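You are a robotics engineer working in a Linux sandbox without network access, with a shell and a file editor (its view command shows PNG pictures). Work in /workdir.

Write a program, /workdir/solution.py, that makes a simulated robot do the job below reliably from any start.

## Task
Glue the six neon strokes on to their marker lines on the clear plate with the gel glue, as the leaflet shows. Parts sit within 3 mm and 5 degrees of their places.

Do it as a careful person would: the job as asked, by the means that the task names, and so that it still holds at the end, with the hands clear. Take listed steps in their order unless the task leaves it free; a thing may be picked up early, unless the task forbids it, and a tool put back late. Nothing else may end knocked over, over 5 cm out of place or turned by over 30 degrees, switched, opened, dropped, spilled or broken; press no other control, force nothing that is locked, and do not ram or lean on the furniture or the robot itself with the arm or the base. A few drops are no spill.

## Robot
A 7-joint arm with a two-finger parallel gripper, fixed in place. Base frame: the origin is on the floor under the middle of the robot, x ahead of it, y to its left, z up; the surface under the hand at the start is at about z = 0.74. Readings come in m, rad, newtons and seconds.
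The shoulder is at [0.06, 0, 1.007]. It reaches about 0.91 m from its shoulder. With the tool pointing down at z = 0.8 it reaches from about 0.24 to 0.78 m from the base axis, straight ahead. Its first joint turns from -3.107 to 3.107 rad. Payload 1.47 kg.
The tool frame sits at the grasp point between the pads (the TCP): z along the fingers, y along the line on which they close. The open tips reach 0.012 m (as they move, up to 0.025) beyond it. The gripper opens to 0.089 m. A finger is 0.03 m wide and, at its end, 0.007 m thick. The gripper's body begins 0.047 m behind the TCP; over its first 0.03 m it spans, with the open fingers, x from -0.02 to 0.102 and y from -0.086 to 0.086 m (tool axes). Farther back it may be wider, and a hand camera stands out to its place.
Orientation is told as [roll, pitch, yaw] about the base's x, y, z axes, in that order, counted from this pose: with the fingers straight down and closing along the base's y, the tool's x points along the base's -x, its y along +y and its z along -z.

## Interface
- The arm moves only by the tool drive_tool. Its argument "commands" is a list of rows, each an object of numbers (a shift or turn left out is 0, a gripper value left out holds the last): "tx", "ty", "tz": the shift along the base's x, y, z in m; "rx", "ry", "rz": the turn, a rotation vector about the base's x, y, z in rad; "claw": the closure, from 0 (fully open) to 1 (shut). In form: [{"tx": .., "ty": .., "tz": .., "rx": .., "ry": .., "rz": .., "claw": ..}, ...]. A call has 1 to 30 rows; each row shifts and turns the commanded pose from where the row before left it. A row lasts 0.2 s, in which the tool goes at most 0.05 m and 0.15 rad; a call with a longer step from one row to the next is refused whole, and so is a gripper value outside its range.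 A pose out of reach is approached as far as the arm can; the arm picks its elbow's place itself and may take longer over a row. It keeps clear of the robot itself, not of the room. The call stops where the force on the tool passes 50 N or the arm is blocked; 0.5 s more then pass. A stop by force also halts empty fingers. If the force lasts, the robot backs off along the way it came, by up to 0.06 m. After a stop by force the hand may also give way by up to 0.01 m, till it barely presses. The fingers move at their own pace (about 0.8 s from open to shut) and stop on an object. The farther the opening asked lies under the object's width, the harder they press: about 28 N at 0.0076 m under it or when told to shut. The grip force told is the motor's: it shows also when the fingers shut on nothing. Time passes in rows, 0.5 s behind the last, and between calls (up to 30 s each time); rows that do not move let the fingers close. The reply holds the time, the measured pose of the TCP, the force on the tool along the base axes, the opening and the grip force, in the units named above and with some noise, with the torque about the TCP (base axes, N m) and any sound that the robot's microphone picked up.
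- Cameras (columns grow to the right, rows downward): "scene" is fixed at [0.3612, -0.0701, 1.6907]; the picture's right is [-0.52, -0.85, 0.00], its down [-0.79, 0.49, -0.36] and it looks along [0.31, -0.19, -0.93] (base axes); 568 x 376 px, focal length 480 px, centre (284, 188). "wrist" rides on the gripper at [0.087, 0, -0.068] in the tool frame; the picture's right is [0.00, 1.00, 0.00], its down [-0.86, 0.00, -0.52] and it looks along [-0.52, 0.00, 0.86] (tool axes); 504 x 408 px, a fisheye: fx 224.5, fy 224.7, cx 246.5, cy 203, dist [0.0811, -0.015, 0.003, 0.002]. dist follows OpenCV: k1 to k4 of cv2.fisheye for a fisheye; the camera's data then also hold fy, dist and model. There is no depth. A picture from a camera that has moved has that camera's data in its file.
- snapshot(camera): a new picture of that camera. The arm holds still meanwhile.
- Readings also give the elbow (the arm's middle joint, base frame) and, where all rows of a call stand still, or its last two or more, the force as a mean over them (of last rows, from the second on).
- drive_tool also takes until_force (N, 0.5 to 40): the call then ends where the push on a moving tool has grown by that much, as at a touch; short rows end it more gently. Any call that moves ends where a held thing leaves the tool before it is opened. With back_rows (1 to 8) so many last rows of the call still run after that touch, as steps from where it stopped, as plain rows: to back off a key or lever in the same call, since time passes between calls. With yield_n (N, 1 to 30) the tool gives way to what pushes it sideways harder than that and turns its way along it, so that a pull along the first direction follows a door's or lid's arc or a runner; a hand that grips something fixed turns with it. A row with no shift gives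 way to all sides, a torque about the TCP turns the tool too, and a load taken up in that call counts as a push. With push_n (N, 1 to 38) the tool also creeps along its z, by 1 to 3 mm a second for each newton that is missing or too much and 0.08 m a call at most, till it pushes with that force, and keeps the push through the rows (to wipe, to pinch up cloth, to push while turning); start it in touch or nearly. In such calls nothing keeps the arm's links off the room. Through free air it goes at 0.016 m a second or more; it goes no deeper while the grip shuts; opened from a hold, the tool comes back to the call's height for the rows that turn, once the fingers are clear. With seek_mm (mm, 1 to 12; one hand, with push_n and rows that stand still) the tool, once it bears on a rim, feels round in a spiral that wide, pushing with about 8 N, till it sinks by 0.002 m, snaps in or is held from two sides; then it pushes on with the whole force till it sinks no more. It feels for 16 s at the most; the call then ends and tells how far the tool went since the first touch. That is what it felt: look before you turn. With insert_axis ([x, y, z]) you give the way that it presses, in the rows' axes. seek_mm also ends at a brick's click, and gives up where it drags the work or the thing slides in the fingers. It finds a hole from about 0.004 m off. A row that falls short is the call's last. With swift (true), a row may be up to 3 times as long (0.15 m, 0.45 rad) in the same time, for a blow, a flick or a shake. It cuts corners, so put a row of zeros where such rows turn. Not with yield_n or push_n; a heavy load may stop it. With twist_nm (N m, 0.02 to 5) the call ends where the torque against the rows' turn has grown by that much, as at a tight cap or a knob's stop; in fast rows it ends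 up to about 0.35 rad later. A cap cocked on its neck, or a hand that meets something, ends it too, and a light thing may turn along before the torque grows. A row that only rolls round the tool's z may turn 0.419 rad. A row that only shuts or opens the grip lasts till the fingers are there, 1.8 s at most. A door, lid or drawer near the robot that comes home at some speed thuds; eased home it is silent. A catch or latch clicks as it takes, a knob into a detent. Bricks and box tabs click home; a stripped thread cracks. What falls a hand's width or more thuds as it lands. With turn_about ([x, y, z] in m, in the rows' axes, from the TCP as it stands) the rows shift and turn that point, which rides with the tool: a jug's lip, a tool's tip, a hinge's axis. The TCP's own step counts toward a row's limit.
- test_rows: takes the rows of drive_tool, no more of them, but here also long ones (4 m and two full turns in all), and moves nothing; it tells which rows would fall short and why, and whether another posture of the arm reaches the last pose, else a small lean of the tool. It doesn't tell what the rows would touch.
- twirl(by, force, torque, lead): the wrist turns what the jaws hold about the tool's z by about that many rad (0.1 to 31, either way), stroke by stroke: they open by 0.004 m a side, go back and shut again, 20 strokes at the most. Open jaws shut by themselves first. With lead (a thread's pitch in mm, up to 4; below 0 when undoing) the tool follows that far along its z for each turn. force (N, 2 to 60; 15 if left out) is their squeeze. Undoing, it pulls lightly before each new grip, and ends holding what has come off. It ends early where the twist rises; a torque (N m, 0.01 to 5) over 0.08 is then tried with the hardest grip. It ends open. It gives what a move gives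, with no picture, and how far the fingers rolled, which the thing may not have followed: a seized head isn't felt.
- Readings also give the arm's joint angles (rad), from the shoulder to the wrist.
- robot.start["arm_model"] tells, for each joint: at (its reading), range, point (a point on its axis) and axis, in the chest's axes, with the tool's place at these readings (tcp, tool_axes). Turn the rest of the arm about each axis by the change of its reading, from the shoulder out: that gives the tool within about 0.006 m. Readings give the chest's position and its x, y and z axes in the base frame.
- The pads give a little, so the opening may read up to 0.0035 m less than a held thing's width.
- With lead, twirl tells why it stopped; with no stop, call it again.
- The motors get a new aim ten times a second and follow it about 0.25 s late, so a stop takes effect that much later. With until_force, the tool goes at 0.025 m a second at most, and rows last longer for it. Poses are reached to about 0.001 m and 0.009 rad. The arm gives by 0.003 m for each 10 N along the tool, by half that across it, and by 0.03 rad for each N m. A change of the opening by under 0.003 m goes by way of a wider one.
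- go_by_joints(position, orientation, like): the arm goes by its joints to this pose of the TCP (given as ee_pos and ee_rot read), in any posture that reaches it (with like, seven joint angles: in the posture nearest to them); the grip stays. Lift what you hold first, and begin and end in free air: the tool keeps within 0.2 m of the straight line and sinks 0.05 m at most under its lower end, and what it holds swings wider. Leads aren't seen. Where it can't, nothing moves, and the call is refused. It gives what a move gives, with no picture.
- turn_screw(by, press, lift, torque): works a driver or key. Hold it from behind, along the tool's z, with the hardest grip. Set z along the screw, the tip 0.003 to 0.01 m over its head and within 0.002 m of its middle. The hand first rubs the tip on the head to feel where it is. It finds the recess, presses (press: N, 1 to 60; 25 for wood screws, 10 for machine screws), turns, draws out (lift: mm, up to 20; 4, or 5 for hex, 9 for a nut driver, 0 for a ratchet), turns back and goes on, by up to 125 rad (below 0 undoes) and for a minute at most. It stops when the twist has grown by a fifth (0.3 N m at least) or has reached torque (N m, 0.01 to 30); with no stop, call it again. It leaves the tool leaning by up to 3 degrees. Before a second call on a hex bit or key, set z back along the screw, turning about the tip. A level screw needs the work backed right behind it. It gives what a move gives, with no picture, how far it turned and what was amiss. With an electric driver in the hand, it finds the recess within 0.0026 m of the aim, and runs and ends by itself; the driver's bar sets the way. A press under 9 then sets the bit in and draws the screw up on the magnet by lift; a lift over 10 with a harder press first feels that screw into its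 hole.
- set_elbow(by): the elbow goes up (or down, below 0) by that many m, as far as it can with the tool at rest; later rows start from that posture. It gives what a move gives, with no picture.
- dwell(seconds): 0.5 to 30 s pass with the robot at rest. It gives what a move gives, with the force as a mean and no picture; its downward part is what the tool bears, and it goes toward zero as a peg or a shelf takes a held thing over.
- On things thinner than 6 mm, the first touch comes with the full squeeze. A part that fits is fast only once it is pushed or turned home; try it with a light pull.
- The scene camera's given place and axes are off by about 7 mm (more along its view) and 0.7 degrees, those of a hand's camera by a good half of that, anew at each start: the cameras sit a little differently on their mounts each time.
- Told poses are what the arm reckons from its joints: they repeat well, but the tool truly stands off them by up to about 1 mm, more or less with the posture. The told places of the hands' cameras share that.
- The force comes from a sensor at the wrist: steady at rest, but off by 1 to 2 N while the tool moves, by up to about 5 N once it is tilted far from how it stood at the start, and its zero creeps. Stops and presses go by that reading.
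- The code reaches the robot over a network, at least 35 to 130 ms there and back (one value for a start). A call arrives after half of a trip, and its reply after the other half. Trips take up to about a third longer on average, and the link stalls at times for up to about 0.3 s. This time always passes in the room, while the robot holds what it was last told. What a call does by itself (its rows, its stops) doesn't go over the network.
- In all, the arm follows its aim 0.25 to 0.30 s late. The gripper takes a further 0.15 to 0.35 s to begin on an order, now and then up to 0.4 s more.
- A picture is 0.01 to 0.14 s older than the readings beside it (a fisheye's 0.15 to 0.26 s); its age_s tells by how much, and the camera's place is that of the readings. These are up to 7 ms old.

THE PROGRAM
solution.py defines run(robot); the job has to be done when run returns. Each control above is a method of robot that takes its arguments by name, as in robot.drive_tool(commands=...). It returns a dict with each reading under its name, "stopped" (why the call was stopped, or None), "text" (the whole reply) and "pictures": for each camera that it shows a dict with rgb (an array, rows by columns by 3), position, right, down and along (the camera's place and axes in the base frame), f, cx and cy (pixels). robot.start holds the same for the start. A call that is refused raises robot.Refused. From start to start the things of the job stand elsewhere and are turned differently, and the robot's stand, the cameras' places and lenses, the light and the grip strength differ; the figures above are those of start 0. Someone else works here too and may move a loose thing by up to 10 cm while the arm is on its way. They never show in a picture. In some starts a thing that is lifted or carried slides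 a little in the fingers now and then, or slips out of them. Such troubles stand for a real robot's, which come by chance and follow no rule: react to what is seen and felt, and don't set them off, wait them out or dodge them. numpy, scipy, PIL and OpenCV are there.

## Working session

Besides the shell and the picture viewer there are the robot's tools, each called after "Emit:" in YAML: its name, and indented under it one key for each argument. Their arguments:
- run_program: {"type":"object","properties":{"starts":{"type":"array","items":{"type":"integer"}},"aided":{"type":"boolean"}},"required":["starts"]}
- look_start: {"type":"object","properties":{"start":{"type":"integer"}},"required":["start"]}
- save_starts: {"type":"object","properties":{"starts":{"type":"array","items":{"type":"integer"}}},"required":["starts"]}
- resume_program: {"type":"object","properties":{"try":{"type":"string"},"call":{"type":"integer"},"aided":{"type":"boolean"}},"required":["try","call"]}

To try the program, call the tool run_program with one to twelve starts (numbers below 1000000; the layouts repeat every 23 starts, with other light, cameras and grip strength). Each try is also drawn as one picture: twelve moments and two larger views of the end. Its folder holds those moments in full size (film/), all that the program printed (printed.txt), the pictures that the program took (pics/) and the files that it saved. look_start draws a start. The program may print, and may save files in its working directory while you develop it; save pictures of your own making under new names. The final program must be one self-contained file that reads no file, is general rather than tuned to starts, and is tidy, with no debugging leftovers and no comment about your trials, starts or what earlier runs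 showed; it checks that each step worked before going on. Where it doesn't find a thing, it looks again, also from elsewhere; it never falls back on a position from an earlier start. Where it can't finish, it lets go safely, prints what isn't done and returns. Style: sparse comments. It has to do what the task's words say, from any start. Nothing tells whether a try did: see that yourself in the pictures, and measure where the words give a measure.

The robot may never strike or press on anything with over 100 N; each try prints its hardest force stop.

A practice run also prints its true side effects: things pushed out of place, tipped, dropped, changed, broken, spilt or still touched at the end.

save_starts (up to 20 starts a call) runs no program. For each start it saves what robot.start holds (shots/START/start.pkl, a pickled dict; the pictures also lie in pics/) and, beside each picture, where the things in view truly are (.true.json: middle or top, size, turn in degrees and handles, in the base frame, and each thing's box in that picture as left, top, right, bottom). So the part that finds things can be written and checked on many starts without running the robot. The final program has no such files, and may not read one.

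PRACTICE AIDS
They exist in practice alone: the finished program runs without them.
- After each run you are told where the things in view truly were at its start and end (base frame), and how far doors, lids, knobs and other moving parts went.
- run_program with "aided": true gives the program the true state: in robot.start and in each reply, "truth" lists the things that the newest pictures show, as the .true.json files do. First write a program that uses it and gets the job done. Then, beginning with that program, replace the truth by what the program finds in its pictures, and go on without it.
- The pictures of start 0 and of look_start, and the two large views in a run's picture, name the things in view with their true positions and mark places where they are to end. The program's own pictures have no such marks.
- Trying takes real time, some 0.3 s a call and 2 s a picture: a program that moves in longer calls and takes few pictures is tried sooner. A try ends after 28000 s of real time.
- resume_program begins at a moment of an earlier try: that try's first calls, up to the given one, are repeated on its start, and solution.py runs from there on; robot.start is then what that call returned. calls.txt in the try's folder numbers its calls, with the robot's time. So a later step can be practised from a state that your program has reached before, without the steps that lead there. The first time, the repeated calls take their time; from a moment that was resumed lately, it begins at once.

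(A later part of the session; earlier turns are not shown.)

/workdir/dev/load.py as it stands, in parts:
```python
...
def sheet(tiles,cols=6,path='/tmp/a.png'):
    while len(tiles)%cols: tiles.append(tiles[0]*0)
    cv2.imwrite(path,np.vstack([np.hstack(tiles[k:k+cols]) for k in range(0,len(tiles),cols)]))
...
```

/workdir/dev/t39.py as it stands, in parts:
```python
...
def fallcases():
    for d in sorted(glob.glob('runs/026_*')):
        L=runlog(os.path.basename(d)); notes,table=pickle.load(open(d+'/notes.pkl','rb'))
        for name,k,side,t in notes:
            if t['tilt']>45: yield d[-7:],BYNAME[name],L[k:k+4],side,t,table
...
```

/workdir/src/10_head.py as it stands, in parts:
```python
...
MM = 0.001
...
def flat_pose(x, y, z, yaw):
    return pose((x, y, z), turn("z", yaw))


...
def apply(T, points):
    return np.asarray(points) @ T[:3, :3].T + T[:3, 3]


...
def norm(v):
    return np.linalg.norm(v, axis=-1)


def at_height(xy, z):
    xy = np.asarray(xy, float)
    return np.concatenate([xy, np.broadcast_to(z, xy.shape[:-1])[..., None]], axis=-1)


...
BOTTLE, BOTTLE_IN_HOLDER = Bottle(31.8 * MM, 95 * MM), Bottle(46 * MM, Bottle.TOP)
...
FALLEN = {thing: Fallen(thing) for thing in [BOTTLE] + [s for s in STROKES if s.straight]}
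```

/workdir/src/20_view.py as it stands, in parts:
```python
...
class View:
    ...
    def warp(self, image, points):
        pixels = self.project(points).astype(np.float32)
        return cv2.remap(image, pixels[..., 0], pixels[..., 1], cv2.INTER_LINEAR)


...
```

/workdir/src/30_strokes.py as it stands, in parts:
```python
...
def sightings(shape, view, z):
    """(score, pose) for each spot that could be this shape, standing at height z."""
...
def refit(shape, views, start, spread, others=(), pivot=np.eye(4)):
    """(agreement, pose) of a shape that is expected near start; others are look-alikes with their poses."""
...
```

View /tmp/a.png

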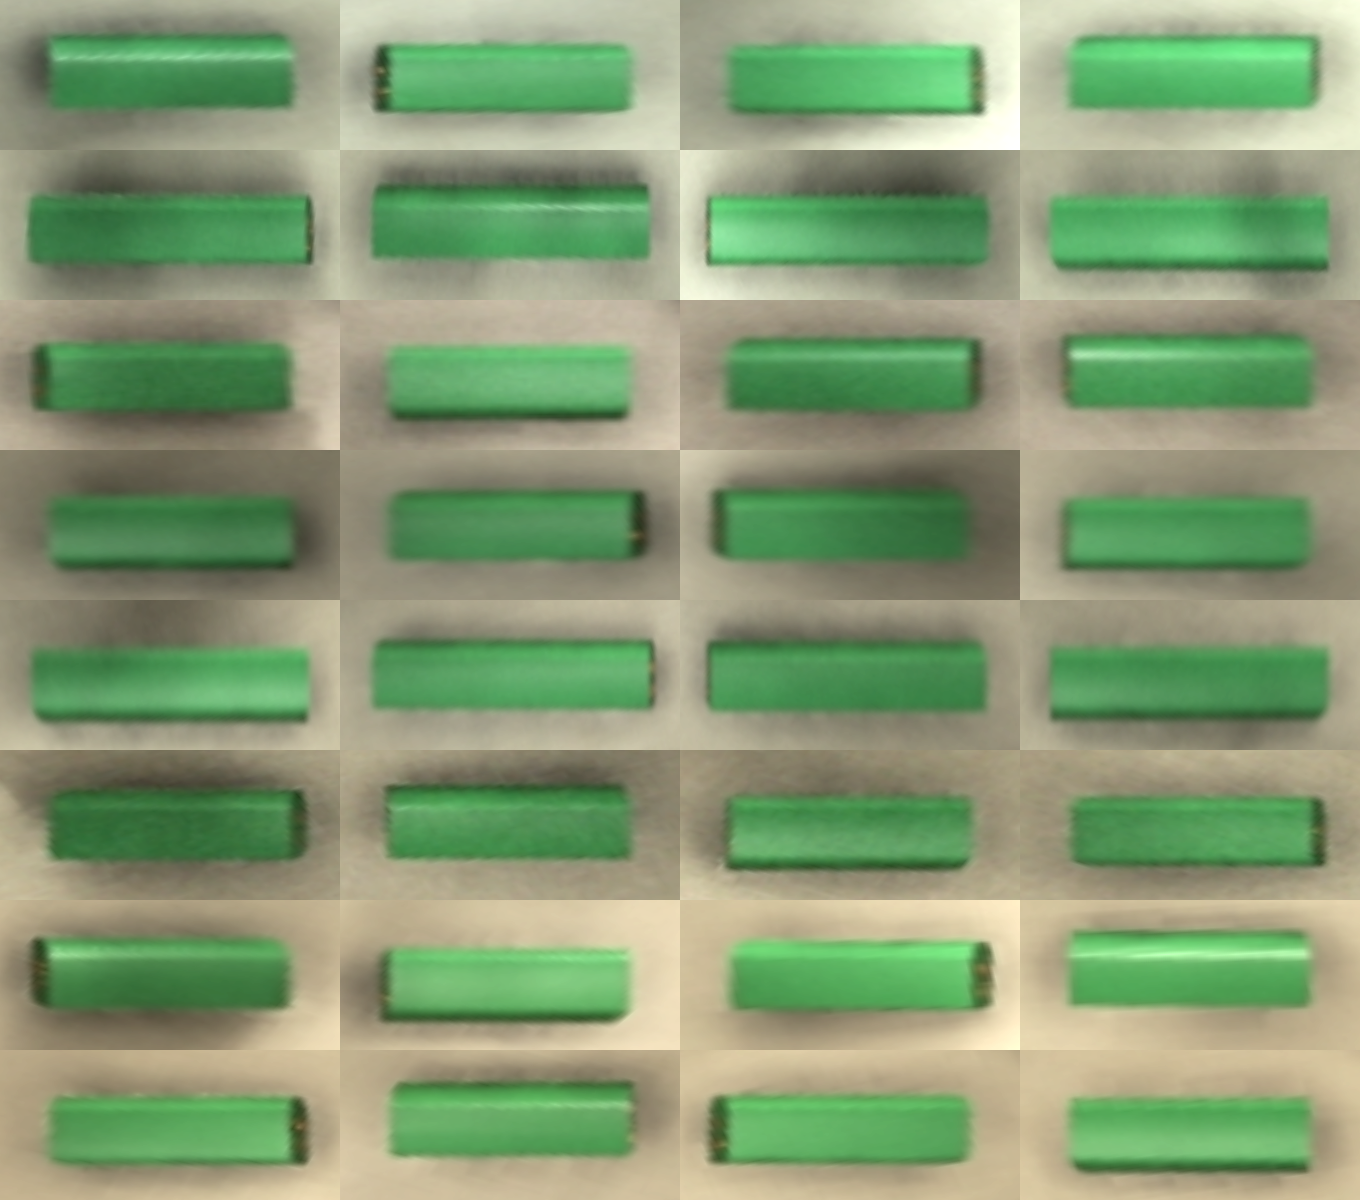

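```bash
cd /workdir; cat > dev/t41.py <<'P'
__name__='x'; exec(open('/workdir/dev/t39.py').read())
from scipy.ndimage import gaussian_filter1d
C=[]
for d,s,ls,side,t,table in fallcases():
    F=FALLEN[s]; V=[l['v'] for l in ls]
    sc,T=max([x for v in V for x in sightings(F,v,table) if norm(x[1][:2,3]-t['centre'][:2])<.05],key=lambda x:x[0])
    if side is not None and T[:3,1]@side<0: T=T@flat_pose(0,0,0,np.pi)
    if side is None and T[:2,0]@(T[:2,3]-t['centre'][:2])>0: T=T@flat_pose(0,0,0,np.pi)
    T=refit(F,V,T,(0.02,0.02,0.01,0,0.15,0.5))[1]; C.append((d,s,V,T,t))
y=np.arange(-7,7.01,.5)*MM
for d,s,V,T,t in C:
    F=FALLEN[s]
    if s is BOTTLE: continue
    g=at_height(np.stack(np.meshgrid(np.linspace(-.4,.4,25)*F.length,y),-1),8*MM); A=[];B=[];K=[]
    for v in V:
        p=np.log(v.warp(v.rgb.astype(np.float32),apply(T,g)).mean(1)+8).mean(1)
        r=-np.gradient(np.gradient(p))*4; 
        A.append(r[(y>2.4*MM)&(y<5.6*MM)].max()-r[(y<-2.4*MM)&(y>-5.6*MM)].max())
        B.append(p[(y>3.9*MM)&(y<6.1*MM)].mean()-p[(y<-3.9*MM)&(y>-6.1*MM)].mean())
        q=np.gradient(p); K.append(q[(y>1.4*MM)&(y<4.1*MM)].mean()+q[(y<-1.4*MM)&(y>-4.1*MM)].mean())
    print(d,s.name[:9],np.array(A),round(sum(A),2),np.array(B),round(sum(B),2),np.array(K)*10,round(sum(K)*10,2))
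rows=[]
for d,s,V,T,t in C:
    if s is not BOTTLE: continue
    g=at_height(np.stack(np.meshgrid(np.linspace(-.075,.075,340),np.linspace(.03,-.03,136)),-1),12.7*MM)
    rows+=[v.warp(v.rgb,apply(T,g))[...,::-1] for v in V]
sheet(rows,4)
P
python3 dev/t41.py
```

```text
start10 long blue [0.04 0.1  0.3  0.08] 0.52 [0.01 0.17 0.36 0.17] 0.72 [0.05 0.24 0.59 0.22] 1.1
start10 short gre [0.34 0.09 0.06 0.09] 0.58 [0.49 0.11 0.09 0.29] 0.99 [0.8  0.15 0.11 0.37] 1.44
start10 long gree [0.09 0.3  0.07 0.05] 0.51 [-0.03  0.17 -0.21 -0.11] -0.18 [ 0.09  0.4  -0.09 -0.08] 0.31
start12 long blue [0.01 0.06 0.23 0.07] 0.38 [0.13 0.15 0.36 0.16] 0.79 [0.17 0.2  0.56 0.23] 1.16
start12 short gre [0.1  0.01 0.2  0.22] 0.53 [0.21 0.08 0.39 0.4 ] 1.08 [0.29 0.08 0.57 0.55] 1.5
_start2 long blue [0.18 0.07 0.04 0.17] 0.46 [0.32 0.16 0.12 0.25] 0.85 [0.52 0.24 0.19 0.42] 1.37
_start2 short gre [-0.    0.05  0.09  0.02] 0.15 [-0.16  0.03  0.05 -0.01] -0.09 [-0.11  0.05  0.15  0.06] 0.16
_start2 long gree [-0.01  0.06  0.09 -0.03] 0.11 [-0.2   0.01  0.06  0.02] -0.1 [-0.15  0.01  0.14  0.04] 0.04
_start5 long blue [0.17 0.25 0.09 0.1 ] 0.62 [ 0.13  0.24 -0.07 -0.05] 0.26 [ 0.28  0.45 -0.02  0.07] 0.77
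_start5 short gre [0.17 0.15 0.08 0.09] 0.49 [ 0.08  0.14 -0.21  0.01] 0.02 [ 0.23  0.25 -0.11  0.09] 0.45
_start6 long blue [0.03 0.16 0.21 0.06] 0.46 [0.07 0.21 0.39 0.22] 0.89 [0.11 0.32 0.59 0.23] 1.25
_start6 short gre [0.2  0.09 0.08 0.33] 0.71 [0.47 0.1  0.27 0.51] 1.35 [0.6  0.18 0.32 0.8 ] 1.9
_start7 short gre [0.09 0.21 0.1  0.03] 0.43 [-0.07  0.21  0.04 -0.16] 0.01 [ 0.02  0.38  0.1  -0.13] 0.38
_start7 long gree [0.04 0.08 0.23 0.11] 0.47 [-0.05 -0.04  0.2   0.12] 0.23 [-0.02  0.03  0.4   0.23] 0.63
```

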